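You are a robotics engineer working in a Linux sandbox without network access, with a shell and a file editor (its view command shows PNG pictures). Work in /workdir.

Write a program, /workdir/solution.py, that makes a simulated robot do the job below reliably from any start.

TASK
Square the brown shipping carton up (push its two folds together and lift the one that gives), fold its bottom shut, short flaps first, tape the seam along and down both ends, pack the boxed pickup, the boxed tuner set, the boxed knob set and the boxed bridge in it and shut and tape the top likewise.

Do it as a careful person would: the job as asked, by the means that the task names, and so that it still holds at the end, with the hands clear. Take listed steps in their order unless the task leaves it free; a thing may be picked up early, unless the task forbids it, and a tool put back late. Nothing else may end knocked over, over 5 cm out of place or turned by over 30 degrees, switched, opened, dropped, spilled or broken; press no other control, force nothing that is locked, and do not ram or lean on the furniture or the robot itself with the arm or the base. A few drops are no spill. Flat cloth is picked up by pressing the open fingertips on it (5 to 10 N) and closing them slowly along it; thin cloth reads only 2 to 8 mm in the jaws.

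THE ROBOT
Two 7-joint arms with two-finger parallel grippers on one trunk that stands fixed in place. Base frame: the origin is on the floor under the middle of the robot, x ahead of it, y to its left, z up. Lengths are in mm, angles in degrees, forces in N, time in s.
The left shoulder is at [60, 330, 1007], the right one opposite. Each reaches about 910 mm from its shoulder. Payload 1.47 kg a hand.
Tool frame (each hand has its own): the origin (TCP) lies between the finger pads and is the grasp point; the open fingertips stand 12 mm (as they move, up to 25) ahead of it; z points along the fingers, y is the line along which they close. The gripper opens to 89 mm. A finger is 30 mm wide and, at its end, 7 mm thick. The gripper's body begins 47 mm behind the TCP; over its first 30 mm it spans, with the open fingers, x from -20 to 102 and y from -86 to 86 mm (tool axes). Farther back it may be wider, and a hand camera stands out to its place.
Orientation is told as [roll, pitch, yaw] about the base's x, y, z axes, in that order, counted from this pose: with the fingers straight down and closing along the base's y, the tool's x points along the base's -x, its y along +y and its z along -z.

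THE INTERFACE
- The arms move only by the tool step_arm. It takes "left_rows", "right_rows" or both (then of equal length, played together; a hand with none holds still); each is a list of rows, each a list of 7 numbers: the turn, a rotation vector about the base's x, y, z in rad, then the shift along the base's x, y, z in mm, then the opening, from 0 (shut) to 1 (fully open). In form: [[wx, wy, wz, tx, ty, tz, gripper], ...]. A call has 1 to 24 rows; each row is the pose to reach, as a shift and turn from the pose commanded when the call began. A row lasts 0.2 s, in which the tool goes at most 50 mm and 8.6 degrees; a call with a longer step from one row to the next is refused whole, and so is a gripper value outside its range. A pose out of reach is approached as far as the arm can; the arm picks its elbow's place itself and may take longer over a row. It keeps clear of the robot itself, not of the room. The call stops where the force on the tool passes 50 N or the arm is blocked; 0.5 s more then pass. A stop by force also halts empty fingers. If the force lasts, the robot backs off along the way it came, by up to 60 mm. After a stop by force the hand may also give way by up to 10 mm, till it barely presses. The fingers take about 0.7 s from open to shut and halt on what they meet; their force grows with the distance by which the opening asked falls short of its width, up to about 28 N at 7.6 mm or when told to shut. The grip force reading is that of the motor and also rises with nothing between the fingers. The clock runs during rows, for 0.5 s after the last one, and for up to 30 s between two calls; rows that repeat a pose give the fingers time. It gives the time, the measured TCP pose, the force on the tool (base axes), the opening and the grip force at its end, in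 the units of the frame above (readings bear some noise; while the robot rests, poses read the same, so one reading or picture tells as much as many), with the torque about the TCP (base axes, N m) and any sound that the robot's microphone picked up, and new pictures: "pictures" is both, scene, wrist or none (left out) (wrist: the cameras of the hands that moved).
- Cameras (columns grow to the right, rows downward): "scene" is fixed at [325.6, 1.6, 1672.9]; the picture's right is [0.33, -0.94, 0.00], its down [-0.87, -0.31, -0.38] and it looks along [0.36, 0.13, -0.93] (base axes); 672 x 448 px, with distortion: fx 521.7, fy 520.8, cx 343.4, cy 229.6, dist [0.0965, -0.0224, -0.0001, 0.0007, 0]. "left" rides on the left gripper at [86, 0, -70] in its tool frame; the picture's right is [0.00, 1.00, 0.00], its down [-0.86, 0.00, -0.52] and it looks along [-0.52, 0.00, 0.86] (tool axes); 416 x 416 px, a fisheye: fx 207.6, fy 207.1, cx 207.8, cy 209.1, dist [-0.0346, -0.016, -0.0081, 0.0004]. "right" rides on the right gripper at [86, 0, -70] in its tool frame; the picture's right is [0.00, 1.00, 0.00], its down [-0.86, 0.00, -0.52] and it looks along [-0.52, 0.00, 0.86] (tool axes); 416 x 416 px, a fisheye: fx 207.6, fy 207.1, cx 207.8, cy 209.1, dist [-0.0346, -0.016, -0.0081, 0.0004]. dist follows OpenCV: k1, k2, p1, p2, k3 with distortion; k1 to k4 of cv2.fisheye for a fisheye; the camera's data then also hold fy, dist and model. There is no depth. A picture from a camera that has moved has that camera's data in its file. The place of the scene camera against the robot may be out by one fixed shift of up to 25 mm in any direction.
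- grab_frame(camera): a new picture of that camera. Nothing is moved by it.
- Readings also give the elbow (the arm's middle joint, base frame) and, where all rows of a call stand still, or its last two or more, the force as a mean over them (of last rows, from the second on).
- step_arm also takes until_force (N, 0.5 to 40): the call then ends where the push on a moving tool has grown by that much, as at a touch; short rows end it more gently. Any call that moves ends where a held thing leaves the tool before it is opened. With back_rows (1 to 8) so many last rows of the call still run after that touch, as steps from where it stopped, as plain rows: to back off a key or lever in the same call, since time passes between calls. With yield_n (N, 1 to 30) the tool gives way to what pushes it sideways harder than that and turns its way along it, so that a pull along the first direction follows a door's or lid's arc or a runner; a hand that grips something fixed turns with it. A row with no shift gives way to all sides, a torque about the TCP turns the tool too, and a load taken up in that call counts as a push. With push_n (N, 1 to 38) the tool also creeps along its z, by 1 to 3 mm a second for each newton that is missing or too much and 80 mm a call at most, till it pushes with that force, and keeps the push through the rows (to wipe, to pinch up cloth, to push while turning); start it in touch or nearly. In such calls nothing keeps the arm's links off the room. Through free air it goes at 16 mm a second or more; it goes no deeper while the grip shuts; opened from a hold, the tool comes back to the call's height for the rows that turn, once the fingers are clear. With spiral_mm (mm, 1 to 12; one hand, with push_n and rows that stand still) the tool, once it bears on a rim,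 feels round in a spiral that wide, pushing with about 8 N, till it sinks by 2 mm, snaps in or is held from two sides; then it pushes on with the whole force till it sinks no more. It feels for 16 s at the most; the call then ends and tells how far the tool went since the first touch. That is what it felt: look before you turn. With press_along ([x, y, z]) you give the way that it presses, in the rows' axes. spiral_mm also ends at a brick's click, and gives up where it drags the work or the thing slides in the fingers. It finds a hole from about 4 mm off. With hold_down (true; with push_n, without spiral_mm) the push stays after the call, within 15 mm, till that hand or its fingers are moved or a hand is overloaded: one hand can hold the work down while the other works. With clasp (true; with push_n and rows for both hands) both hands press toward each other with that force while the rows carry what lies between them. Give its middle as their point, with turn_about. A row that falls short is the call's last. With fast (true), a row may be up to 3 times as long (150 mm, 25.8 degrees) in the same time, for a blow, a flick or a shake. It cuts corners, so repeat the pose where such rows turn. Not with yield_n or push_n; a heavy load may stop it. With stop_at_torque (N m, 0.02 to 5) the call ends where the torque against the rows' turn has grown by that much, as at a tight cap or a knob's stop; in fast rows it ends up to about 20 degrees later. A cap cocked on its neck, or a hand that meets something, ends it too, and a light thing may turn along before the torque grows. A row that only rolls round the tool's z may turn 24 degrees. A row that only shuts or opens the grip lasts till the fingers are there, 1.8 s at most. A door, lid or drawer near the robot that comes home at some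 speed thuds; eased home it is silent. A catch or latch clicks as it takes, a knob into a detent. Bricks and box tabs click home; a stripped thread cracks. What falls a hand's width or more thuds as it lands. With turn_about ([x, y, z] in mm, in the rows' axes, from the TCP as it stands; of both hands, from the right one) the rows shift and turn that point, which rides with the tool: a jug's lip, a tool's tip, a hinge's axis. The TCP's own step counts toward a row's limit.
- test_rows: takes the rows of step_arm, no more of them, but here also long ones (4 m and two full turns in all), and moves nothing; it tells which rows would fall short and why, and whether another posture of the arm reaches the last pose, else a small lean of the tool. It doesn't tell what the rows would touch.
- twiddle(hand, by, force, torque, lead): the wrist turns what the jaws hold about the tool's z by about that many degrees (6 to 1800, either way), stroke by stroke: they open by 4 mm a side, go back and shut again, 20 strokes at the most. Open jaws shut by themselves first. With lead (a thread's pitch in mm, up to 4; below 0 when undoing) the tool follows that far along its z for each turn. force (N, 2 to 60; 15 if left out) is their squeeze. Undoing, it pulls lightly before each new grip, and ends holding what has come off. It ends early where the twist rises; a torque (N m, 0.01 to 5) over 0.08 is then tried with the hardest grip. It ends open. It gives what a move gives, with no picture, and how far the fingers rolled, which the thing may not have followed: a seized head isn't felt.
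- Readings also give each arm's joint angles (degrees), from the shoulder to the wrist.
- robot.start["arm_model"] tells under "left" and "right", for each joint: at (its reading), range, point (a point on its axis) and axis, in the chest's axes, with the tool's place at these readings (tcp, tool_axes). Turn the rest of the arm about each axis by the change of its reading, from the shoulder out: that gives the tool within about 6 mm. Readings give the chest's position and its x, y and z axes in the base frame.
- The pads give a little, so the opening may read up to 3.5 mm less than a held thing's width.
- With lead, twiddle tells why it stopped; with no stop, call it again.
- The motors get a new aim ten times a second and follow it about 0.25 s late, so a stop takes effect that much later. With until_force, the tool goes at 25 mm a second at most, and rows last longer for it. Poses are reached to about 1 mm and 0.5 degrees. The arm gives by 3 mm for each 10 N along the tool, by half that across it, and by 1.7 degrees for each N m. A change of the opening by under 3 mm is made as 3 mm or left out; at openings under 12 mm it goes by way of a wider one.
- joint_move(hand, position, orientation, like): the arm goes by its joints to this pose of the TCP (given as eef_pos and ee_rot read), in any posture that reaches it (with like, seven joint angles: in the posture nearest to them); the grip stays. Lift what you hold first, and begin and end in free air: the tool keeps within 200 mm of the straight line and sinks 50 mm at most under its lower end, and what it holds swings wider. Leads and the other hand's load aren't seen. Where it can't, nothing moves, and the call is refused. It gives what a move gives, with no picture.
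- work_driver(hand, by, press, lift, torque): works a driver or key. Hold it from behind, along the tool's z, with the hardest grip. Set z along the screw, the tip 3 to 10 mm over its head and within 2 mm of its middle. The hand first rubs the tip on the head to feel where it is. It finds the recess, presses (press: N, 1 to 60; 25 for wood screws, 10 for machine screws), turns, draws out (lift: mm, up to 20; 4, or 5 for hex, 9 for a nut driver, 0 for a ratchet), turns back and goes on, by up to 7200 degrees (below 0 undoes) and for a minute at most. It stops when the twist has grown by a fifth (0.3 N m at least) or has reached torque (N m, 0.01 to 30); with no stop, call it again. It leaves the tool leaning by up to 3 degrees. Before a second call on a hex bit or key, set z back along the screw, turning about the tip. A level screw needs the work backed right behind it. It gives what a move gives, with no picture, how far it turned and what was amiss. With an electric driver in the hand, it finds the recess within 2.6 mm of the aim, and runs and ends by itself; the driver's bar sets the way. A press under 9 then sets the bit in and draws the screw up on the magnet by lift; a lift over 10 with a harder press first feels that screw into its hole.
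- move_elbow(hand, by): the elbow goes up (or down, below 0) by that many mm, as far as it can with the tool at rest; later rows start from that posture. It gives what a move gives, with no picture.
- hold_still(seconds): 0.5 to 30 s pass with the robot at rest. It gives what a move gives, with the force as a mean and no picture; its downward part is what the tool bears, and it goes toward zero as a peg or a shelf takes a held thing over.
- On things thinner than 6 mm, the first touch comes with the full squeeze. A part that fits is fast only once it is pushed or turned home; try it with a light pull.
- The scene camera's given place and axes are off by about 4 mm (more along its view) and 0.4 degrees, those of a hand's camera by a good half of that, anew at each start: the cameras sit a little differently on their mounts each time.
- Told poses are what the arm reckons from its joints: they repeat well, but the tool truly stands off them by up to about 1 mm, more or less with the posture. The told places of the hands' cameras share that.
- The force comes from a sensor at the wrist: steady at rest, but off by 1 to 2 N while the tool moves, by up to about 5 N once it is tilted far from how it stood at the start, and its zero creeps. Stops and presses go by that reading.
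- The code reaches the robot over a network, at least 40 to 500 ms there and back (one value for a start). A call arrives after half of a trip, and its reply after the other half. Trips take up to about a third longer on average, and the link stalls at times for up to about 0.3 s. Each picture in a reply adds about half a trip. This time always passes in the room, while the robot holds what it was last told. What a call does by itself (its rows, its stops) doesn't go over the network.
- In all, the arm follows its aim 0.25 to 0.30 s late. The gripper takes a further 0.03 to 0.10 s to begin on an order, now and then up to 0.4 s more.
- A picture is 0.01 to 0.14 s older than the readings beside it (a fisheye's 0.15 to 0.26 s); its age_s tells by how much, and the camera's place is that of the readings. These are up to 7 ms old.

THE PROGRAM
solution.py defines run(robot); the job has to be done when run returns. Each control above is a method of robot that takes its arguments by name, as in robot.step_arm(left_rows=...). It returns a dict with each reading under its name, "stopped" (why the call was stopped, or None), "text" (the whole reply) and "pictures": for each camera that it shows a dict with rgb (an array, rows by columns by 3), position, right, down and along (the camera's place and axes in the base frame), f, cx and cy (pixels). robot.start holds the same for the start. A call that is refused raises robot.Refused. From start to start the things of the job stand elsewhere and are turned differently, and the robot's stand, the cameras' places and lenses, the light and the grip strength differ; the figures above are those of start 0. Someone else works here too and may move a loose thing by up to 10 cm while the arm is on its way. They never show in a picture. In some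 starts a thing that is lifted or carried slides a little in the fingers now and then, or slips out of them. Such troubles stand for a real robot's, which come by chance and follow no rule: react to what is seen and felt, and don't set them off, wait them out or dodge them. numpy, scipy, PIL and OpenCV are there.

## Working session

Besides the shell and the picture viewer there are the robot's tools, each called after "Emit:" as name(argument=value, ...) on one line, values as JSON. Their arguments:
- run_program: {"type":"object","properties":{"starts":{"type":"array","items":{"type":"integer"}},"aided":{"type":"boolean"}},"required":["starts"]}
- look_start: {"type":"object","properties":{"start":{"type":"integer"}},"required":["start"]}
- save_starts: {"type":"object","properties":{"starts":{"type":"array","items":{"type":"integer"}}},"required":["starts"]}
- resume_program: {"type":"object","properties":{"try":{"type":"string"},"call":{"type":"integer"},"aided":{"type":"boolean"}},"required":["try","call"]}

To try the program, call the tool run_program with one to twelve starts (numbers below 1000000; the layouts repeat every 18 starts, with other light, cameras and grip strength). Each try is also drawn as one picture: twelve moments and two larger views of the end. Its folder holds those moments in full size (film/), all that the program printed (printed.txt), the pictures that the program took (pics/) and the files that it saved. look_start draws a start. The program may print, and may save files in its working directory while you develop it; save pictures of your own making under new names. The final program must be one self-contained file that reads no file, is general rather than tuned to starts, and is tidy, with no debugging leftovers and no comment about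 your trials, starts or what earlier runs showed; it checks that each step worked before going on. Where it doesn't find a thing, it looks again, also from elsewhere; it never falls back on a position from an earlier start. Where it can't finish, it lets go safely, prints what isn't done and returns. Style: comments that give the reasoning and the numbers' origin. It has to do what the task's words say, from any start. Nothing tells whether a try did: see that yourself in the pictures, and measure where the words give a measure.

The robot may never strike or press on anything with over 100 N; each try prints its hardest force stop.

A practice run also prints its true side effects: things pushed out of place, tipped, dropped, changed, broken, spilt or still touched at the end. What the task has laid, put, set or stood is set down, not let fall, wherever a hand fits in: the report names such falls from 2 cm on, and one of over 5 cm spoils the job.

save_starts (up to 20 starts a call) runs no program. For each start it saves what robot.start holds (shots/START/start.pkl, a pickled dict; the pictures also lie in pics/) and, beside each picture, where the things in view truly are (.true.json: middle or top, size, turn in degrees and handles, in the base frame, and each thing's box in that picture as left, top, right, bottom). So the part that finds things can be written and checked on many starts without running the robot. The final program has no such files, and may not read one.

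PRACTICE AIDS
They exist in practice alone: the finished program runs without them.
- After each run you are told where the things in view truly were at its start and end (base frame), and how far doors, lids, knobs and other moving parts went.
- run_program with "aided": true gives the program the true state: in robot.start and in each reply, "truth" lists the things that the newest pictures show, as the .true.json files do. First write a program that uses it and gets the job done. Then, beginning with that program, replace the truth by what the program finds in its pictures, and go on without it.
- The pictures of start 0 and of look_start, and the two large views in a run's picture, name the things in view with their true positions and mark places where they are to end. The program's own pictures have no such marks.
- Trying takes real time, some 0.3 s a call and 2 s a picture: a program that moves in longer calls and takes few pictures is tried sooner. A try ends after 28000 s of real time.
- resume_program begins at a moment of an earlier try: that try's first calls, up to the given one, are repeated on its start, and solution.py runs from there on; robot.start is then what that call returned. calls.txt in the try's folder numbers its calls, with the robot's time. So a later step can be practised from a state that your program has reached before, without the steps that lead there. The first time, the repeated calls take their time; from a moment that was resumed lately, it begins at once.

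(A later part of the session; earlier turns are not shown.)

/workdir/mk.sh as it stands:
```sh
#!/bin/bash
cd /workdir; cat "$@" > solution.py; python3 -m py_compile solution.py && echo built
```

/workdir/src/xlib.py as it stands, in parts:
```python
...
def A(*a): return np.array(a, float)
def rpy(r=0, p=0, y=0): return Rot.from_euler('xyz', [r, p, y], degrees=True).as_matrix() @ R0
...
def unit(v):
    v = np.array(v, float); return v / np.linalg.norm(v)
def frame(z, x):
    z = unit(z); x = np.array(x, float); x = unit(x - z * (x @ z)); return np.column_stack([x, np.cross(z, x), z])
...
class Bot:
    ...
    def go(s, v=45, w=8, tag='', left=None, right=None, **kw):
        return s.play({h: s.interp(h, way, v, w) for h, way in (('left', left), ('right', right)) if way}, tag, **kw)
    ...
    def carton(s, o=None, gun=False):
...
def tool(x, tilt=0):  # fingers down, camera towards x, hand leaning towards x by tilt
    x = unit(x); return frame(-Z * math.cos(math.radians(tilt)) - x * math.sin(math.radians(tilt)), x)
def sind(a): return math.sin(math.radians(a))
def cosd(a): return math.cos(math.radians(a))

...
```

View /workdir/tmp/m.png

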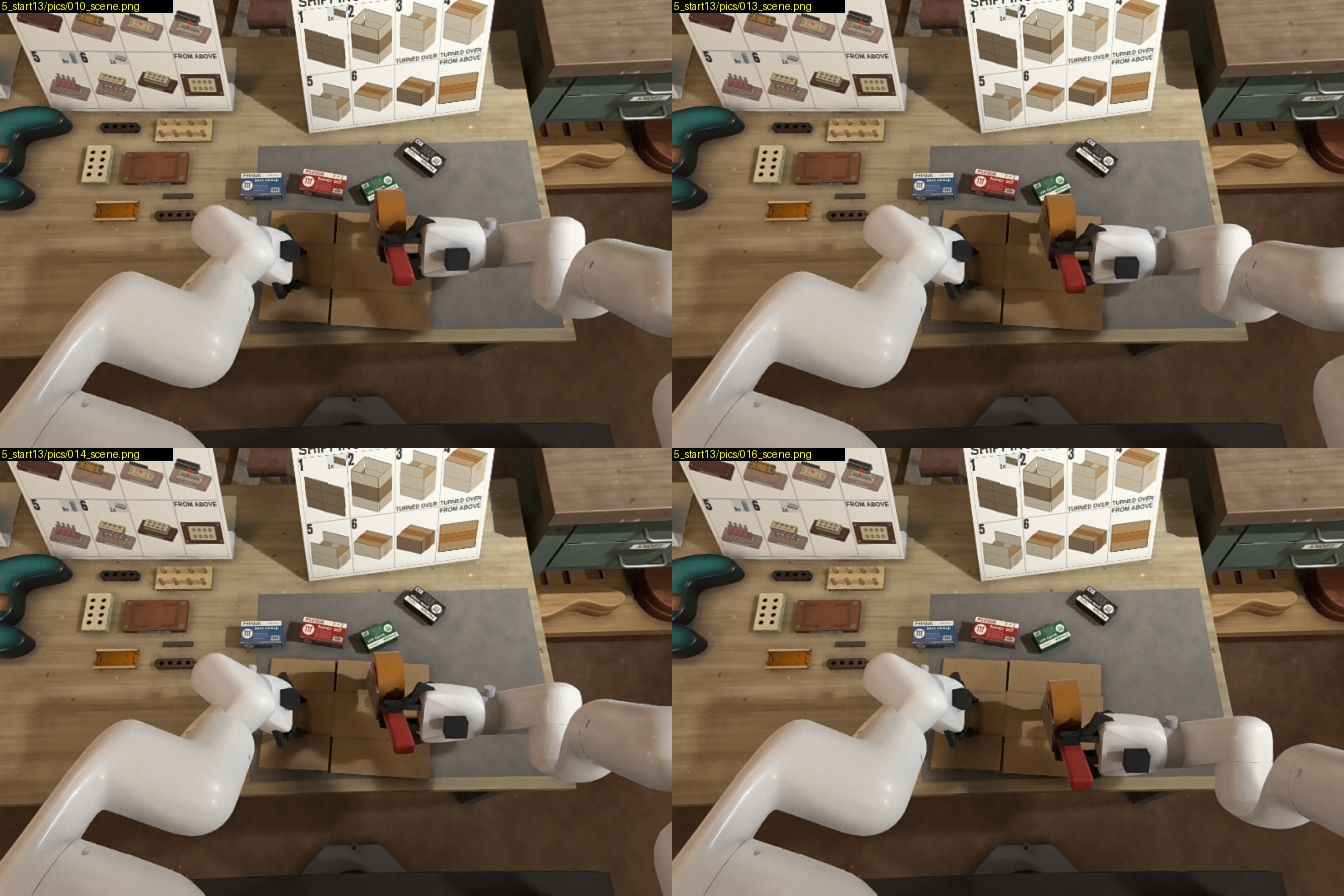

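View /workdir/start0/pics/000_scene.png

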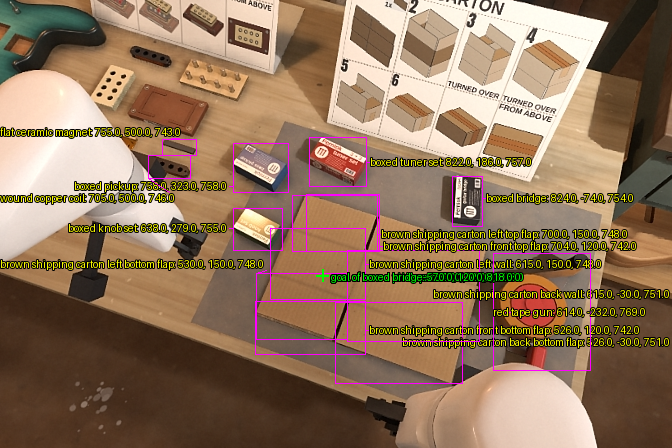

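```bash
cd /workdir; cat tab.py | head -30; python3 tab.py; cat src/e5.py; cat runs/010_start13/solution.py | sed -n '/^def run/,$p'; cat kin.py
```

```text
import json,pickle,numpy as np
for s in range(18):
    T={}
    for n in ['scene','left','right']:
        for t in json.load(open(f'shots/{s}/pics/000_{n}.true.json'))['things']: T[t['name']]=t
    d=pickle.load(open(f'shots/{s}/start.pkl','rb'))
    print('---',s,'chest',d['chest position'],'cam',np.round(d['pictures']['scene']['position']),round(d['pictures']['scene']['f']),d['pictures']['scene']['rgb'].shape, 'L',d['left_eef_pos'],d['left_ee_rot'],'R',d['right_eef_pos'],d['right_ee_rot'])
    o=[]
    for k in ['boxed pickup','boxed tuner set','boxed knob set','boxed bridge','red tape gun']:
        if k in T:
            t=T[k];o.append(f"{k[6:10]} {[int(x) for x in t['centre']]} {[int(x) for x in t['size']]} {t['yaw']}")
    print('  ',' | '.join(o))
    t=T.get('brown shipping carton inside'); print('   inside',t and (t['top'],t['size'],t['yaw']), 'lw',T.get('brown shipping carton left wall',{}).get('pivot'),'bw',T.get('brown shipping carton back wall',{}).get('pivot'),T.get('brown shipping carton back wall',{}).get('axis'),T.get('brown shipping carton back wall',{}).get('now'))
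--- 0 chest [0.0, 0.1, 1007.1] cam [ 326.    2. 1673.] 522 (448, 672, 3) L [491.5, 310.5, 1037.1] [0.0, 0.0, 0.0] R [381.9, -88.6, 1068.8] [0.1, 0.0, -0.2]
   pick [758, 323, 758] [90, 52, 36] 79.0 | tune [822, 186, 757] [100, 50, 34] -99.0 | knob [638, 279, 755] [75, 45, 30] 81.0 | brid [824, -74, 754] [88, 48, 28] 12.0 | pe g [614, -232, 769] [307, 125, 58] 0.0
   inside ([570.0, 120.0, 818.0], [198.0, 138.0], -90.0) lw [615.0, 75.0, 749.0] bw [615.0, -135.0, 749.0] [-1.0, 0.0, 0.0] 178.0
--- 1 chest [0.1, 0.1, 1007.0] cam [ 256.  122. 2033.] 605 (448, 672, 3) L [427.5, 177.3, 1068.3] [0.0, 0.0, -0.1] R [440.8, -140.1, 1062.4] [0.1, 0.0, 0.0]
   pick [736, 195, 758] [90, 52, 36] -135.0 | tune [604, 268, 757] [100, 50, 34] -77.0 | knob [732, 52, 755] [75, 45, 30] 118.0 | brid [710, -127, 754] [88, 48, 28] -95.0 | pe g [578, -278, 769] [307, 125, 58] 1.0
   inside ([492.0, 23.0, 818.0], [198.0, 138.0], -114.0) lw [514.0, -36.0, 749.0] bw [427.0, -227.0, 749.0] [-0.91, 0.41, 0.0] 178.0
--- 2 chest [-0.0, -0.0, 1006.9] cam [ 288.   70. 1710.] 453 (448, 672, 3) L [545.6, 165.8, 978.6] [0.0, 0.0, 0.0] R [434.7, -344.8, 1002.7] [0.4, 0.1, 0.0]
   pick [536, 107, 758] [90, 52, 36] -160.0 | tune [686, 133, 757] [100, 50, 34] -130.0 | knob [726, -194, 755] [75, 45, 30] 38.0 | brid [756, -336, 754] [88, 48, 28] -128.0 | pe g [528, -424, 769] [307, 125, 58] -8.0
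   inside ([432.0, -124.0, 818.0], [198.0, 138.0], -82.0) lw [482.0, -162.0, 749.0] bw [512.0, -370.0, 749.0] [-0.99, -0.14, 0.0] 178.0
--- 3 chest [0.0, 0.0, 1007.1] cam [ 204.  141. 1776.] 464 (448, 672, 3) L [491.8, 428.1, 975.1] [0.2, 0.0, -0.1] R [452.5, -93.5, 991.7] [0.0, 0.0, 0.1]
   pick [625, 246, 758] [90, 52, 36] -153.0 | tune [688, 113, 757] [100, 50, 34] 88.0 | knob [555, -67, 755] [75, 45, 30] 111.0 | brid [694, -188, 754] [88, 48, 28] -118.0 | pe g [396, -257, 769] [307, 125, 58] -4.0
   inside ([365.0, 166.0, 818.0], [198.0, 138.0], -102.0) lw None bw [357.0, -92.0, 749.0] [-0.98, 0.2, 0.0] 178.0
--- 4 chest [-0.0, 0.0, 1007.0] cam [ 469. -169. 1705.] 414 (448, 672, 3) L [418.0, 197.0, 1014.3] [0.1, 0.1, -0.1] R [503.7, -253.3, 983.4] [-0.1, -0.1, 0.0]
   pick [758, 165, 758] [90, 52, 36] -164.0 | tune [781, -78, 757] [100, 50, 34] -122.0 | knob [564, -168, 755] [75, 45, 30] 90.0 | brid [670, -233, 754] [88, 48, 28] -12.0 | pe g [585, -388, 769] [307, 125, 58] -4.0
   inside ([613.0, 30.0, 818.0], [198.0, 138.0], 98.0) lw [563.0, 68.0, 749.0] bw [533.0, 276.0, 749.0] [0.99, 0.14, 0.0] 178.0
--- 5 chest [-0.0, 0.0, 1007.1] cam [ 314.  -82. 1683.] 427 (448, 672, 3) L [442.6, 135.0, 1023.5] [0.0, 0.0, 0.0] R [376.5, -269.2, 1081.8] [0.0, 0.0, 0.0]
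   pick [675, 104, 758] [90, 52, 36] 0.0 | tune [840, -34, 757] [100, 50, 34] -145.0 | knob [818, -161, 755] [75, 45, 30] -90.0 | brid [804, -281, 754] [88, 48, 28] -61.0
   inside ([528.0, -73.0, 818.0], [198.0, 138.0], -86.0) lw [576.0, -114.0, 749.0] bw [592.0, -323.0, 749.0] [-1.0, -0.07, 0.0] 178.0
--- 6 chest [0.1, -0.1, 1007.0] cam [ 426.  -39. 1722.] 426 (448, 672, 3) L [424.9, 182.5, 1060.6] [0.0, 0.1, 0.0] R [562.7, -266.9, 981.0] [0.0, -0.1, -0.2]
   pick [739, 90, 758] [90, 52, 36] -115.0 | tune [725, -37, 757] [100, 50, 34] 146.0 | knob [533, 135, 755] [75, 45, 30] 20.0 | brid [752, -172, 754] [88, 48, 28] 93.0 | pe g [518, -377, 769] [307, 125, 58] 5.0
   inside ([494.0, -46.0, 818.0], [198.0, 138.0], -94.0) lw [535.0, -94.0, 749.0] bw [520.0, -304.0, 749.0] [-1.0, 0.07, 0.0] 178.0
--- 7 chest [0.1, 0.1, 1007.0] cam [ 485. -199. 1685.] 507 (448, 672, 3) L [448.6, 110.9, 976.8] [0.1, 0.0, -0.1] R [506.3, -315.8, 992.7] [0.0, 0.0, 0.0]
   pick [728, 149, 758] [90, 52, 36] 144.0 | tune [787, -5, 757] [100, 50, 34] 30.0 | knob [779, -137, 755] [75, 45, 30] 73.0 | brid [783, -263, 754] [88, 48, 28] 0.0 | pe g [665, -390, 769] [307, 125, 58] 5.0
   inside ([545.0, -64.0, 818.0], [198.0, 138.0], -119.0) lw [562.0, -125.0, 749.0] bw [461.0, -309.0, 749.0] [-0.88, 0.48, 0.0] 178.0
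--- 8 chest [-0.0, -0.1, 1007.0] cam [ 152.  -96. 1993.] 605 (448, 672, 3) L [412.2, 210.4, 1069.9] [0.0, 0.0, 0.0] R [450.1, -107.8, 1024.7] [0.0, 0.0, 0.0]
   pick [607, 270, 758] [90, 52, 36] 168.0 | tune [745, 176, 757] [100, 50, 34] 96.0 | knob [805, 0, 755] [75, 45, 30] -123.0 | brid [798, -123, 754] [88, 48, 28] 63.0 | pe g [564, -282, 769] [307, 125, 58] 0.0
   inside ([520.0, 70.0, 818.0], [198.0, 138.0], -90.0) lw [565.0, 25.0, 749.0] bw [565.0, -185.0, 749.0] [-1.0, 0.0, 0.0] 178.0
--- 9 chest [0.0, 0.2, 1006.9] cam [ 373.  128. 1710.] 428 (448, 672, 3) L [425.9, 180.8, 1043.9] [0.0, 0.0, 0.0] R [440.0, -143.2, 1000.4] [0.0, 0.0, 0.0]
   pick [624, 225, 758] [90, 52, 36] -115.0 | tune [712, 43, 757] [100, 50, 34] -86.0 | knob [693, -93, 755] [75, 45, 30] 67.0 | brid [708, -205, 754] [88, 48, 28] -69.0 | pe g [505, -347, 769] [307, 125, 58] 0.0
   inside ([450.0, 33.0, 818.0], [198.0, 138.0], -104.0) lw [482.0, -21.0, 749.0] bw [433.0, -225.0, 749.0] [-0.97, 0.23, 0.0] 178.0
--- 10 chest [-0.0, 0.1, 1007.0] cam [ 395.   57. 1713.] 383 (448, 672, 3) L [443.2, 133.4, 989.6] [0.0, 0.0, 0.0] R [406.7, -221.4, 1036.1] [0.0, -0.1, -0.1]
   pick [724, 174, 758] [90, 52, 36] 34.0 | tune [726, 24, 757] [100, 50, 34] 28.0 | knob [686, -97, 755] [75, 45, 30] -83.0 | brid [721, -213, 754] [88, 48, 28] -50.0 | pe g [565, -370, 769] [307, 125, 58] 6.0
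   inside ([442.0, -9.0, 818.0], [198.0, 138.0], -81.0) lw [493.0, -47.0, 749.0] bw [525.0, -254.0, 749.0] [-0.99, -0.16, 0.0] 178.0
--- 11 chest [0.1, -0.1, 1007.1] cam [ 453.   58. 1708.] 462 (448, 672, 3) L [423.6, 186.0, 1052.7] [0.0, 0.1, 0.0] R [405.1, -222.8, 1068.8] [0.0, 0.0, 0.0]
   pick [640, 157, 758] [90, 52, 36] 39.0 | tune [772, 50, 757] [100, 50, 34] 0.0 | knob [758, -42, 755] [75, 45, 30] 152.0 | brid [770, -293, 754] [88, 48, 28] 107.0 | pe g [556, -345, 769] [307, 125, 58] -8.0
   inside ([508.0, -37.0, 818.0], [198.0, 138.0], -83.0) lw [558.0, -76.0, 749.0] bw [585.0, -284.0, 749.0] [-0.99, -0.13, 0.0] 178.0
--- 12 chest [-0.0, -0.1, 1007.0] cam [ 437.  -30. 1759.] 420 (448, 672, 3) L [477.0, 241.7, 973.3] [-0.1, 0.0, 0.1] R [441.6, -138.4, 983.7] [0.0, 0.0, 0.0]
   pick [461, 179, 758] [90, 52, 36] -64.0 | tune [742, 54, 757] [100, 50, 34] -7.0 | knob [764, 165, 755] [75, 45, 30] -137.0 | brid [778, -106, 754] [88, 48, 28] 68.0
   inside ([469.0, 3.0, 818.0], [198.0, 138.0], -91.0) lw [513.0, -43.0, 749.0] bw [509.0, -253.0, 749.0] [-1.0, 0.02, 0.0] 178.0
--- 13 chest [0.1, 0.1, 1006.9] cam [ 200.   32. 1713.] 455 (448, 672, 3) L [469.9, 255.4, 1013.5] [0.0, -0.1, 0.0] R [442.5, -135.3, 1058.0] [0.0, 0.0, 0.0]
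   pick [668, 209, 758] [90, 52, 36] -90.0 | tune [670, 69, 757] [100, 50, 34] -102.0 | knob [658, -58, 755] [75, 45, 30] 115.0 | brid [736, -169, 754] [88, 48, 28] 46.0 | pe g [544, -301, 769] [307, 125, 58] -1.0
   inside ([437.0, 99.0, 818.0], [198.0, 138.0], -95.0) lw [478.0, 51.0, 749.0] bw [461.0, -159.0, 749.0] [-1.0, 0.08, 0.0] 178.0
--- 14 chest [0.0, 0.0, 1007.0] cam [ 234. -122. 1776.] 605 (448, 672, 3) L [435.1, 309.3, 1004.8] [0.0, 0.0, 0.0] R [404.3, -534.4, 1059.2] [0.0, 0.0, -0.1]
   pick [705, 253, 758] [90, 52, 36] -5.0 | tune [712, -35, 757] [100, 50, 34] -177.0 | knob [775, 82, 755] [75, 45, 30] -47.0 | brid [749, -136, 754] [88, 48, 28] 140.0
   inside ([484.0, 194.0, 818.0], [198.0, 138.0], -114.0) lw [507.0, 135.0, 749.0] bw [423.0, -58.0, 749.0] [-0.92, 0.4, 0.0] 178.0
--- 15 chest [-0.1, 0.1, 1007.0] cam [ 438. -613. 1407.] 544 (448, 672, 3) L [434.5, 159.2, 1043.9] [0.0, 0.0, 0.0] R [422.8, -189.3, 1062.8] [0.0, -0.1, -0.1]
   pick [587, 227, 758] [90, 52, 36] -99.0 | tune [713, 159, 757] [100, 50, 34] 161.0 | knob [758, -66, 755] [75, 45, 30] 126.0 | brid [754, -226, 754] [88, 48, 28] 87.0 | pe g [550, -334, 769] [307, 125, 58] -5.0
   inside ([528.0, 37.0, 818.0], [198.0, 138.0], -96.0) lw [568.0, -13.0, 749.0] bw [544.0, -221.0, 749.0] [-0.99, 0.11, 0.0] 178.0
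--- 16 chest [0.0, -0.1, 1007.1] cam [ 482.  115. 1646.] 605 (448, 672, 3) L [434.6, 157.4, 1024.6] [0.0, 0.1, -0.2] R [573.4, -329.9, 1027.9] [0.0, -0.1, 0.0]
   pick [678, 92, 758] [90, 52, 36] -100.0 | tune [801, -31, 757] [100, 50, 34] -91.0 | knob [812, -165, 755] [75, 45, 30] -103.0 | brid [777, -304, 754] [88, 48, 28] -92.0 | pe g [662, -428, 769] [307, 125, 58] -1.0
   inside ([590.0, -99.0, 818.0], [198.0, 138.0], -94.0) lw [631.0, -147.0, 749.0] bw [617.0, -357.0, 749.0] [-1.0, 0.07, 0.0] 178.0
--- 17 chest [0.1, -0.1, 1007.1] cam [ 527.   10. 1715.] 382 (448, 672, 3) L [420.1, 193.8, 1018.4] [0.0, 0.0, -0.1] R [447.1, -122.1, 999.2] [0.1, -0.1, 0.0]
   pick [654, 246, 758] [90, 52, 36] -99.0 | tune [807, 145, 757] [100, 50, 34] -100.0 | knob [790, 12, 755] [75, 45, 30] 32.0 | brid [810, -154, 754] [88, 48, 28] 130.0 | pe g [607, -288, 769] [307, 125, 58] -1.0
   inside ([552.0, 77.0, 818.0], [198.0, 138.0], -107.0) lw [581.0, 21.0, 749.0] bw [519.0, -179.0, 749.0] [-0.95, 0.3, 0.0] 178.0
def run(robot):
    b = Bot(robot)
    u = unit(A(0.08, 0.997, 0)); v = np.cross(u, Z)
    RL, RR = tool(u, 0), tool(-u, 0)
    l0, r0 = b.cmd['left'][0], b.cmd['right'][0]
    H = r0 + 15 * u + 150 * u; H[2] = 743.5
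    cpt = A(-15, 0, 21.5 - 7)     # contact point on the finger side
    def arc(a, pre, rad=150, lean=0, sh=0):
        R = tool(-u, -lean)
        return H + (-rad * cosd(a) + pre - sh) * u + rad * sind(a) * Z - R @ cpt, R
    b.go(right=[arc(2, 18)], left=[(l0 - 18 * u, RL)], v=3)
    b.go(right=[arc(a, p) for a, p in ((6, 18), (10, 18), (14, 16), (18, 13), (22, 10), (26, 8), (30, 6))],
         left=[(l0 - p * u, RL) for p in (18, 18, 16, 13, 10, 8, 6)], pictures='scene'); b.carton()
    b.go(right=[arc(a, 3, 150 - (a - 30) * .1) for a in range(34, 51, 4)], left=[(l0 - 3 * u, RL)], pictures='scene'); b.carton()
    b.go(right=[arc(50, 3, 148, 0, s) for s in range(10, 91, 10)], left=[(l0 - (3 + s) * u, RL) for s in range(10, 91, 10)], pictures='scene'); b.carton()
    tipL = A(-15, 0, 21.5); RL2 = tool(u, 25)
    c = l0 + RL @ tipL - 90 * u
    b.go(left=[(c + 13 * Z - 3 * u - RL2 @ tipL, RL2)], right=[(None, None)], w=4)
    b.go(right=[arc(a, 3, 148, (a - 50), 90) for a in range(54, 99, 4)], left=[(None, None)], pictures='scene'); b.carton()
    b.go(left=[(b.cmd['left'][0] + 30 * u + 30 * Z, RL2), (b.cmd['left'][0] + 200 * u + 200 * Z, RL2)], right=[(None, None)], pictures='scene'); b.carton()
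    b.go(right=[arc(a, 0, 148, 48, 90) for a in range(102, 123, 4)], pictures='scene'); b.carton()
    b.go(right=[arc(a, 0, 148, 48, 90) for a in range(126, 143, 4)], pictures='scene'); b.carton()
    b.go(right=[arc(a, 0, 152, 48, 90) for a in range(138, 109, -4)], pictures='scene'); b.carton()
    b.go(right=[arc(a, 0, 156, 48, 90) for a in range(106, 70, -4)] + [arc(70, -20, 200, 48, 90)], pictures='scene'); b.carton()
def run(robot):
    b = Bot(robot)
    u = unit(A(0.08, 0.997, 0)); v = np.cross(u, Z)
    RL, RR = tool(u, 0), tool(-u, 0)
    l0, r0 = b.cmd['left'][0], b.cmd['right'][0]
    H = r0 + 15 * u + 150 * u; H[2] = 743.5
    cpt = A(-15, 0, 21.5 - 7)     # contact point on the finger side
    def arc(a, pre, rad=150, lean=0, sh=0):
        R = tool(-u, -lean)
        return H + (-rad * cosd(a) + pre - sh) * u + rad * sind(a) * Z - R @ cpt, R
    b.go(right=[arc(2, 18)], left=[(l0 - 18 * u, RL)], v=3)
    b.go(right=[arc(a, p) for a, p in ((6, 18), (10, 18), (14, 16), (18, 13), (22, 10), (26, 8), (30, 6))],
         left=[(l0 - p * u, RL) for p in (18, 18, 16, 13, 10, 8, 6)], pictures='scene'); b.carton()
    b.go(right=[arc(a, 3, 150 - (a - 30) * .1) for a in range(34, 51, 4)], left=[(l0 - 3 * u, RL)], pictures='scene'); b.carton()
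    b.go(right=[arc(50, 3, 148, 0, s) for s in range(10, 91, 10)], left=[(l0 - (3 + s) * u, RL) for s in range(10, 91, 10)], pictures='scene'); b.carton()
    tipL = A(-15, 0, 21.5); RL2 = tool(u, 25)
    c = l0 + RL @ tipL - 90 * u
    b.go(left=[(c + 13 * Z - 3 * u - RL2 @ tipL, RL2)], right=[(None, None)], w=4)
    b.go(right=[arc(a, 3, 148, (a - 50), 90) for a in range(54, 99, 4)], left=[(None, None)], pictures='scene'); b.carton()
    b.go(left=[(b.cmd['left'][0] + 30 * u + 30 * Z, RL2), (b.cmd['left'][0] + 200 * u + 200 * Z, RL2)], right=[(None, None)], pictures='scene'); b.carton()
    b.go(right=[arc(a, 0, 148, 48, 90) for a in range(102, 123, 4)], pictures='scene'); b.carton()
    b.go(right=[arc(a, 0, 148, 48, 90) for a in range(126, 143, 4)], pictures='scene'); b.carton()
    b.go(right=[arc(a, 0, 152, 48, 90) for a in range(138, 109, -4)], pictures='scene'); b.carton()
    b.go(right=[arc(a, 0, 156, 48, 90) for a in range(106, 70, -4)] + [arc(70, -20, 200, 48, 90)], pictures='scene'); b.carton()
import pickle, numpy as np, math
from scipy.spatial.transform import Rotation as Rot
np.set_printoptions(precision=2, suppress=True, linewidth=200)
def rod(a,t):
    K=np.array([[0,-a[2],a[1]],[a[2],0,-a[0]],[-a[1],a[0],0]]);return np.eye(3)+math.sin(t)*K+(1-math.cos(t))*K@K
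def zero_model(m):
    P=[np.array(p,float) for p in m['point']];Ax=[np.array(a,float)/np.linalg.norm(a) for a in m['axis']]
    tcp=np.array(m['tcp'],float);R=np.array(m['tool_axes']).T
    for i in range(7):
        Q=rod(Ax[i],-math.radians(m['at'][i]))
        for j in range(i+1,7): P[j]=P[i]+Q@(P[j]-P[i]);Ax[j]=Q@Ax[j]
        tcp=P[i]+Q@(tcp-P[i]);R=Q@R
    return P,Ax,tcp,R
if __name__=='__main__':
  for s in (0,5):
    d=pickle.load(open(f'shots/{s}/start.pkl','rb'))
    for h in ('left','right'):
        P,Ax,t,R=zero_model(d['arm_model'][h]);print(h);print(np.c_[np.array(P),np.array(Ax)]);print(t,R.ravel())
```

```bash
cd /workdir
for r in 010 011 013 014 015; do echo == $r; python3 - <<E
import json,os
f='runs/${r}_start13/log.jsonl'
if os.path.exists(f):
  for l in open(f):
    d=json.loads(l);o=d['o']
    print(d['name'],[ (h[0],len(d['kw'][h+'_rows']),[round(x) for x in o[h+'_joint angles']],[round(x) for x in o[h+'_elbow']]) for h in ('left','right') if h+'_rows' in d['kw']])
E
done; cat runs/010_start13/calls.txt | cut -c1-150 | head -12; python3 -c "
import json
d=[json.loads(l) for l in open('/workdir/runs/015_start13/log.jsonl')][5]
print(d['o']['text'][:1500]); print(d['o'].keys())"
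```

```text
== 010
== 011
== 013
== 014
step_arm [('l', 24, [62, 5, -47, 125, 17, 58, 9], [123, 293, 1296]), ('r', 24, [28, 0, -26, 137, 0, 44, 3], [111, -329, 1300])]
step_arm [('l', 11, [66, 18, -49, 134, 62, 43, 60], [146, 231, 1274]), ('r', 11, [30, 14, -27, 140, 13, 29, -7], [172, -293, 1280])]
step_arm [('r', 1, [30, 14, -27, 140, 13, 29, -7], [172, -293, 1280])]
step_arm [('l', 1, [64, 22, -45, 133, 68, 43, 55], [158, 215, 1263])]
step_arm [('l', 1, [63, 23, -45, 133, 68, 43, 55], [159, 215, 1263])]
step_arm [('r', 24, [31, 9, -28, 131, 95, 91, 12], [152, -305, 1289])]
step_arm [('r', 2, [33, 17, -31, 131, 97, 96, 5], [183, -283, 1274])]
step_arm [('r', 1, [32, 19, -31, 131, 98, 96, 3], [191, -279, 1269])]
step_arm [('r', 1, [32, 20, -30, 130, 98, 97, 2], [194, -278, 1268])]
step_arm [('r', 2, [32, 18, -30, 132, 98, 96, 1], [188, -281, 1271])]
step_arm [('r', 4, [33, 15, -30, 136, 97, 95, 0], [175, -287, 1278])]
step_arm [('r', 7, [34, 8, -30, 144, 96, 92, -2], [148, -303, 1290])]
== 015
step_arm [('l', 24, [67, 7, -52, 125, 19, 58, 7], [125, 284, 1294]), ('r', 24, [30, 4, -28, 132, 3, 44, 0], [132, -318, 1296])]
step_arm [('l', 11, [64, 22, -46, 134, 66, 42, 56], [155, 218, 1266]), ('r', 11, [29, 18, -27, 135, 16, 30, -10], [188, -286, 1272])]
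step_arm [('r', 1, [30, 18, -27, 134, 16, 31, -9], [188, -285, 1272])]
step_arm [('l', 8, [64, 23, -45, 133, 68, 42, 56], [159, 213, 1263])]
step_arm [('r', 24, [9, 14, -28, 127, 64, 89, -43], [179, -336, 1280])]
step_arm [('r', 13, [21, 18, -18, 136, 96, 93, -18], [194, -296, 1271])]
step_arm [('r', 1, [20, 20, -17, 136, 96, 94, -20], [204, -293, 1265])]
step_arm [('r', 1, [20, 21, -17, 135, 97, 94, -22], [209, -292, 1262])]
step_arm [('r', 2, [20, 20, -17, 137, 97, 94, -23], [204, -293, 1265])]
step_arm [('r', 4, [20, 18, -17, 141, 96, 93, -24], [193, -297, 1271])]
step_arm [('r', 7, [21, 12, -16, 148, 96, 92, -27], [170, -304, 1282])]
step_arm [('r', 6, [21, 4, -16, 154, 95, 89, -22], [130, -319, 1296])]
step_arm [('l', 24, [67, 7, -55, 137, 46, 43, 66], [125, 288, 1294])]
1 5.4 s step_arm
2 8.5 s step_arm
3 10.0 s step_arm
4 11.6 s step_arm
5 13.1 s step_arm
6 13.9 s step_arm
7 15.4 s step_arm
8 18.1 s step_arm
9 20.2 s step_arm
10 22.2 s step_arm
11 23.9 s step_arm
12 26.4 s step_arm
time: 20.4
left_eef_pos: [470.8, 126.9, 774.9]
left_ee_rot: [0.1, -24.8, -90.1]
left_ft_force: [-2.2, 2.4, 10.4]
left_still pressing with: 10
left_ft_torque: [0.18, 0.14, -0.02]
left_grip_width: 62.6
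left_grip_force: 3.1
left_joint angles: [63.9, 22.8, -44.9, 132.9, 67.6, 42.4, 55.7]
left_elbow: [158.1, 214.0, 1263.1]
right_eef_pos: [453.6, -60.4, 933.6]
right_ee_rot: [-89.6, -44.9, 180.0]
right_ft_force: [-0.8, 0.6, -4.0]
right_ft_torque: [-0.05, 0.3, -0.09]
right_grip_width: 22.0
right_grip_force: 27.6
right_joint angles: [20.9, 17.8, -17.9, 136.0, 95.5, 92.9, -17.7]
right_elbow: [194.1, -295.9, 1271.0]
right joints allow a turn about the tool's z of: [190.0, -150.0]
chest position: [-0.0, 0.1, 1006.9]
chest axes: [[1.0, 0.0, 0.0001], [0.0, 1.0, 0.0], [-0.0001, 0.0, 1.0]]
dict_keys(['stopped', 'text', 'time', 'left_eef_pos', 'left_ee_rot', 'left_ft_force', 'left_still pressing with', 'left_ft_torque', 'left_grip_width', 'left_grip_force', 'left_joint angles', 'left_elbow', 'right_eef_pos', 'right_ee_rot', 'right_ft_force', 'right_ft_torque', 'right_grip_width', 'right_grip_force', 'right_joint angles', 'right_elbow', "right joints allow a turn about the tool's z of", 'chest position', 'chest axes', 'truth'])
```

```bash
cd /workdir; cat >> src/xlib.py <<'E'

def truth(b, name, o=None):
    tr = (o or b.last).get('truth') or []
    if isinstance(tr, dict): tr = tr.get('things', [])
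    for t in tr:
        if t['name'] == name: return t
CN = 'brown shipping carton'
E
cat > src/f1.py <<'E'
def run(robot):
    b = Bot(robot)
    t = truth(b, CN + ' back wall'); v = -unit(t['axis']); u = np.cross(Z, v)
    c = A(*t['pivot'][:2], 740) + 180 * u
    RL, RR = tool(u), tool(-u)
    tip = A(-15, 0, 21.5)
    def at(p, R, k=tip): return p - R @ k, R
    l0, r0 = b.cmd['left'][0], b.cmd['right'][0]
    b.go(left=[(A(470, 260, 980), rpy(0, 0, 135), .7), at(c + 188 * u + 120 * Z, RL), at(c + 188 * u + 3 * Z, RL)],
         right=[(A(450, -200, 980), rpy(0, 0, -135), .7), at(c - 188 * u + 120 * Z, RR), at(c - 188 * u + 3 * Z, RR)])
    b.go(left=[at(c + 162 * u + 3 * Z, RL)], right=[at(c - 162 * u + 3 * Z, RR)], v=5)
    def st(a, t, pre, sink, ll, lr, sh):
        F = c + (sh - 30) * u + 3 * Z
        L = F + 210 * (cosd(t) * u + sind(t) * Z); Rr = F + 150 * (-cosd(a - t) * u + sind(a - t) * Z)
        pad = 3 * min(1, a / 60)
        L = L + (pad - pre) * u; Rr = Rr - (pad - pre) * u
        L[2] = max(L[2] - sink, 743); Rr[2] = max(Rr[2] - sink, 743)
        return at(L, tool(u, ll)), at(Rr, tool(-u, lr))
    def play(rows, **kw):
        S = [st(*r) for r in rows]
        b.go(left=[s[0] for s in S], right=[s[1] for s in S], v=20, w=4, pictures='scene', **kw); b.carton()
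    play([(4, 1.7, 18, 0, 0, 0, 0), (8, 3.3, 18, 0, 0, 0, 0), (12, 5, 17, 1, 0, 0, 0), (16, 6.7, 15, 2, 0, 0, 0), (20, 8.3, 12, 3, 0, 0, 0), (25, 10.5, 9, 4, 0, 0, 0), (30, 12.5, 7, 5, 0, 0, 0), (36, 15, 4, 6, 0, 0, 0), (42, 18, 3, 7, 0, 0, 0)])
    play([(60, 26, 2, 8, 4, 4, 15), (75, 33, 2, 9, 8, 8, 30), (90, 41, 2, 10, 12, 12, 45)])
    play([(105, 50, 2, 10, 12, 12, 50), (120, 59, 2, 10, 12, 12, 50), (135, 68, 2, 10, 12, 12, 50)])
    play([(139, 70, 2, 10, 12, 12, 50)])
    play([(128, 73, 2, 10, 12, 18, 55), (120, 78, 2, 10, 12, 24, 60)])
    play([(108, 88, 2, 10, 10, 30, 70)])
    play([(98, 93, 2, 10, 10, 30, 70), (90, 90, 2, 10, 10, 30, 70)])
    play([(82, 82, -15, 10, 10, 30, 70)])
E
./mk.sh src/xlib.py src/f1.py
```

```text
built
```

Emit:
run_program(starts=[13], aided=true)

```text
start 13: the program ran to its end; ended at 25 s after 11 calls; force stops 0; side effects: order right is still touched; order left is still touched; picture: runs/016_start13/film.png
truly, at the start (base frame, mm): boxed pickup middle [668.0, 209.0, 758.0], turned -90.0 degrees; brown shipping carton inside top [437.0, 99.0, 818.0], turned -95.0 degrees; boxed tuner set middle [670.0, 69.0, 757.0], turned -102.0 degrees; boxed knob set middle [658.0, -58.0, 755.0], turned 115.0 degrees; boxed bridge middle [736.0, -169.0, 754.0], turned 46.0 degrees; brown shipping carton left wall middle [484.0, 125.0, 748.0], turned to 2.0 degrees (shut 90.0, open 0.0); brown shipping carton left bottom flap middle [400.0, 133.0, 748.0], turned to 0.0 degrees (shut 90.0, open 0.0); brown shipping carton left top flap middle [569.0, 118.0, 748.0], turned to 0.0 degrees (shut 90.0, open 0.0); brown shipping carton back wall middle [469.0, -54.0, 751.0], turned to 178.0 degrees (shut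 90.0, open 0.0); brown shipping carton front bottom flap middle [393.0, 103.0, 742.0], turned to 0.0 degrees (shut 90.0, open 0.0); brown shipping carton back bottom flap middle [381.0, -47.0, 751.0], turned to 0.0 degrees (shut 90.0, open 0.0); wound copper coil middle [605.0, 400.0, 746.0], turned -90.0 degrees; brown shipping carton front top flap middle [570.0, 88.0, 742.0], turned to 0.0 degrees (shut 90.0, open 0.0); brown shipping carton back top flap middle [558.0, -61.0, 751.0], turned to 0.0 degrees (shut 90.0, open 0.0); red tape gun middle [544.0, -301.0, 769.0], turned -1.0 degrees; flat ceramic magnet middle [655.0, 400.0, 743.0], turned -90.0 degrees
truly, at the end (base frame, mm): brown shipping carton middle [479.0, 71.0, 840.0], turned -94.0 degrees; boxed pickup middle [668.0, 209.0, 758.0], turned -90.0 degrees; brown shipping carton inside top [429.0, 3.0, 868.0], turned -94.0 degrees; boxed tuner set middle [670.0, 69.0, 757.0], turned -102.0 degrees; boxed knob set middle [658.0, -58.0, 755.0], turned 115.0 degrees; boxed bridge middle [736.0, -169.0, 754.0], turned 46.0 degrees; brown shipping carton right wall middle [471.0, -41.0, 760.0], turned to 83.6 degrees (shut 90.0, open 0.0); brown shipping carton left wall middle [476.0, 35.0, 960.0], turned to 83.6 degrees (shut 90.0, open 0.0); brown shipping carton right top flap middle [555.0, -47.0, 760.0], turned to -0.0 degrees (shut 90.0, open 0.0); brown shipping carton right bottom flap middle [386.0, -35.0, 760.0], turned to 0.1 degrees (shut 90.0, open 0.0); brown shipping carton left top flap middle [561.0, 29.0, 960.0], turned to 0.0 degrees (shut 90.0, open 0.0); brown shipping carton back wall middle [468.0, -77.0, 880.0], turned to 96.4 degrees (shut 90.0, open 0.0); brown shipping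 carton left bottom flap middle [391.0, 41.0, 960.0], turned to 0.0 degrees (shut 90.0, open 0.0); brown shipping carton back top flap middle [557.0, -83.0, 880.0], turned to 0.0 degrees (shut 90.0, open 0.0); brown shipping carton back bottom flap middle [379.0, -71.0, 880.0], turned to 0.0 degrees (shut 90.0, open 0.0); brown shipping carton front top flap middle [567.0, 65.0, 840.0], turned to 0.0 degrees (shut 90.0, open 0.0)
truly, parts that move: brown shipping carton left wall turns from 90 (shut) to 0 (open) degrees: 2 at the start, 2 to 135 on the way, 83.6 at the end; brown shipping carton left bottom flap turns from 90 (shut) to 0 (open) degrees: 0 at the start, 0 to 0 on the way, 0 at the end; brown shipping carton left top flap turns from 90 (shut) to 0 (open) degrees: 0 at the start, 0 to 0 on the way, 0 at the end; brown shipping carton back wall turns from 90 (shut) to 0 (open) degrees: 178 at the start, 45 to 178 on the way, 96.4 at the end; brown shipping carton front bottom flap turns from 90 (shut) to 0 (open) degrees: 0 at the start, 0 to 0 on the way, 0 at the end; brown shipping carton back bottom flap turns from 90 (shut) to 0 (open) degrees: 0 at the start, 0 to 0 on the way, 0 at the end; brown shipping carton front top flap turns from 90 (shut) to 0 (open) degrees: 0 at the start, 0 to 0 on the way, 0 at the end; brown shipping carton back top flap turns from 90 (shut) to 0 (open) degrees: 0 at the start, 0 to 0 on the way, 0 at the end
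[2]  t=8.9    l 491.8 223.3 764.3 | -0 0 -94 | F -0.1 -0.2 0.2 | w 61.9  r 458.9 -182.2 764.1 | 0 0 86 | F -0.6 -0.2 0.2 | w 61.9
[3]  t=10.7    l 490.7 214.3 764.6 | -0 1 -94 | F 1.2 27.5 4.8 | w 62.3  r 460.8 -172.8 764.3 | 1 1 85 | F -2.9 -28.7 7.7 | w 62.3
[4]  t=13.2    l 489.8 206.9 821.8 | -0 0 -95 | F -0.2 5.0 0.4 | w 61.9  r 461.2 -163.5 817.7 | 0 0 85 | F -0.5 -5.8 -0.3 | w 61.9
      leftW=38.8 root[481.0, 91.0, 771.0] yaw-94.0 tilt16
[5]  t=15.1    l 491.3 214.7 889.1 | -0 -12 -95 | F -0.2 3.1 0.6 | w 61.9  r 467.1 -84.5 864.1 | 0 -12 85 | F -1.1 -3.3 1.0 | w 61.9
      leftW=88.4 root[483.0, 114.0, 807.0] yaw-95.0 tilt38
[6]  t=17.0    l 485.0 140.5 946.7 | -0 -12 -94 | F 0.0 4.6 2.0 | w 61.9  r 470.6 -40.1 888.1 | 0 -12 85 | F -0.7 -4.5 -0.7 | w 61.9
      leftW=135 root[480.0, 75.0, 835.0] yaw-95.0 tilt64
[7]  t=17.9    l 485.8 137.7 950.2 | -0 -12 -95 | F 0.0 11.5 4.3 | w 62.3  r 471.0 -40.3 886.1 | 0 -12 85 | F -1.0 -11.6 -4.1 | w 61.9
      leftW=135 root[481.0, 76.0, 837.0] yaw-95.0 tilt66
[8]  t=19.4    l 483.0 113.7 959.3 | 0 -12 -95 | F -1.2 2.6 5.1 | w 62.3  r 467.0 -84.4 846.9 | -0 -24 85 | F -0.4 -1.3 0.5 | w 61.9
      leftW=121.2
[9]  t=20.7    l 480.9 86.3 967.0 | 0 -10 -95 | F -1.2 2.0 7.9 | w 62.3  r 465.2 -105.6 795.0 | 0 -30 85 | F -0.4 -2.6 0.5 | w 61.9
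      leftW=110.5
[10]  t=22.5    l 480.5 78.5 968.4 | 0 -10 -95 | F -1.5 1.6 9.5 | w 62.6  r 466.8 -112.5 765.9 | 0 -30 86 | F -6.5 -2.7 25.8 | w 60.8
      leftW=102.7 root[478.0, 46.0, 847.0] yaw-95.0 tilt83
[11]  t=24.5    l 483.5 126.3 960.0 | 0 -10 -95 | F -0.3 -0.2 0.4 | w 61.9  r 466.5 -123.1 765.7 | -0 -31 86 | F 1.3 7.9 14.5 | w 61.9
      leftW=83.8 rightB=0.1 root[479.0, 71.0, 840.0] yaw-95.0 tilt69
```

View /workdir/runs/016_start13/film.png

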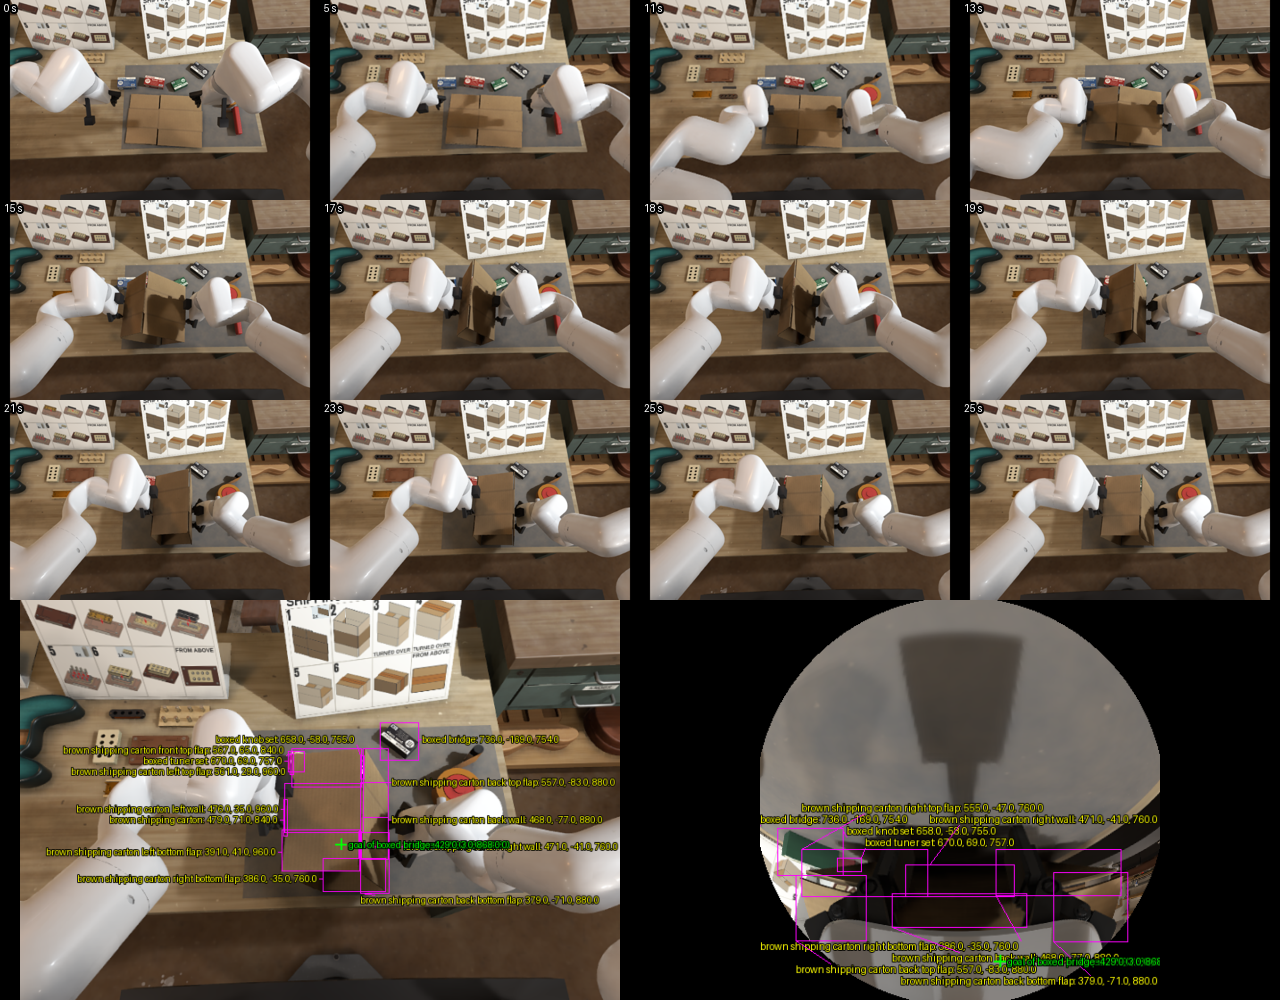

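```bash
cd /workdir
python3 -c "
import json
d=[json.loads(l) for l in open('/workdir/runs/016_start13/log.jsonl')][-1]
for t in d['o']['truth']:
    if 'carton' in t['name']: print({k:v for k,v in t.items() if k!='box'})
print(d['o']['left_joint angles'],d['o']['right_joint angles'])" | cut -c1-330 | head -8
```

```text
{'name': 'brown shipping carton', 'centre': [479.0, 71.0, 840.0], 'size': [210.0, 101.0, 4.0], 'yaw': -95.0, 'tilt': 69, 'foot_top_z': [742.0, 939.0]}
{'name': 'brown shipping carton inside', 'top': [429.0, 3.0, 868.0], 'size': [198.0, 138.0], 'yaw': -95.0}
{'name': 'brown shipping carton right wall', 'centre': [470.0, -41.0, 761.0], 'moves': 'turns', 'axis': [-1.0, 0.08, 0.0], 'pivot': [476.0, 32.0, 743.0], 'now': 83.8, 'shut_open': [90.0, 0.0]}
{'name': 'brown shipping carton left wall', 'centre': [476.0, 35.0, 960.0], 'moves': 'turns', 'axis': [-1.0, 0.08, 0.0], 'pivot': [471.0, -37.0, 978.0], 'now': 83.8, 'shut_open': [90.0, 0.0]}
{'name': 'brown shipping carton right bottom flap', 'centre': [385.0, -35.0, 761.0], 'handles': [[358.0, -9.0, 755.0]], 'moves': 'turns', 'axis': [0.07, 0.96, -0.26], 'pivot': [423.0, -37.0, 761.0], 'now': 0.1, 'shut_open': [90.0, 0.0]}
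{'name': 'brown shipping carton left bottom flap', 'centre': [392.0, 42.0, 960.0], 'handles': [[360.0, 21.0, 966.0]], 'moves': 'turns', 'axis': [-0.07, -0.96, 0.26], 'pivot': [430.0, 39.0, 960.0], 'now': 0.0, 'shut_open': [90.0, 0.0]}
{'name': 'brown shipping carton left top flap', 'centre': [561.0, 29.0, 960.0], 'handles': [[591.0, 27.0, 960.0]], 'moves': 'turns', 'axis': [0.07, 0.96, -0.26], 'pivot': [523.0, 32.0, 960.0], 'now': 0.0, 'shut_open': [90.0, 0.0]}
{'name': 'brown shipping carton back wall', 'centre': [467.0, -77.0, 881.0], 'moves': 'turns', 'axis': [-1.0, 0.08, 0.0], 'pivot': [465.0, -113.0, 782.0], 'now': 96.2, 'shut_open': [90.0, 0.0]}
```

```bash
cd /workdir; cat > src/f2.py <<'E'
def hand(n, d, lean):
    return frame(-(cosd(lean) * d + sind(lean) * n), n)
tip = A(-15, 0, 21.5)
def at(p, R, k=tip): return p - R @ k, R
def run(robot):
    b = Bot(robot)
    u = unit(A(0.08, 0.997, 0)); v = np.cross(u, Z)
    pr = b.cmd['right'][0]; pl = b.cmd['left'][0]
    b.go(right=[(pr + 4 * Z, None), (pr + 4 * Z - 35 * u, None)], left=[(pl + 20 * u, None)], v=5, pictures='scene'); b.carton()
    c = (A(*truth(b, CN)['centre']) + A(*truth(b, CN + ' back wall')['centre'])) / 2; print(c)
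    def both(c, psi, half):
        d = cosd(psi) * Z + sind(psi) * v
        return at(c + half * u, hand(u, d, 35)), at(c - half * u, hand(-u, d, 35))
    def play(rows, **kw):
        S = [both(*r) for r in rows]
        b.go(left=[s[0] for s in S], right=[s[1] for s in S], **kw); print(b.last['left_joint angles'], b.last['right_joint angles'])
    b.go(right=[(b.cmd['right'][0] + 100 * Z - 10 * u, None)])
    play([(c, -60, 115), (c, -60, 90)], v=30)
    play([(c, -60, 73)], v=6)
    c2 = A(*c[:2], 740 + 175)
    play([(c2, -60, 73)], v=15, pictures='scene'); b.carton()
    play([(c2 + 50 * u * i / 15, -60 + 6 * i, 73) for i in range(16)], pictures='scene'); b.carton()
    c3 = A(*c[:2], 740 + 130) + 50 * u
    play([(c3, 30, 73)], v=15)
    play([(c3 - 6 * Z, 30, 73)], v=3, pictures='scene'); b.carton()
    play([(c3 - 6 * Z, 30, 85), (c3 - 6 * Z, 30, 110)], v=8, pictures='both'); b.carton()
E
./mk.sh src/xlib.py src/f2.py
```

```text
built
```

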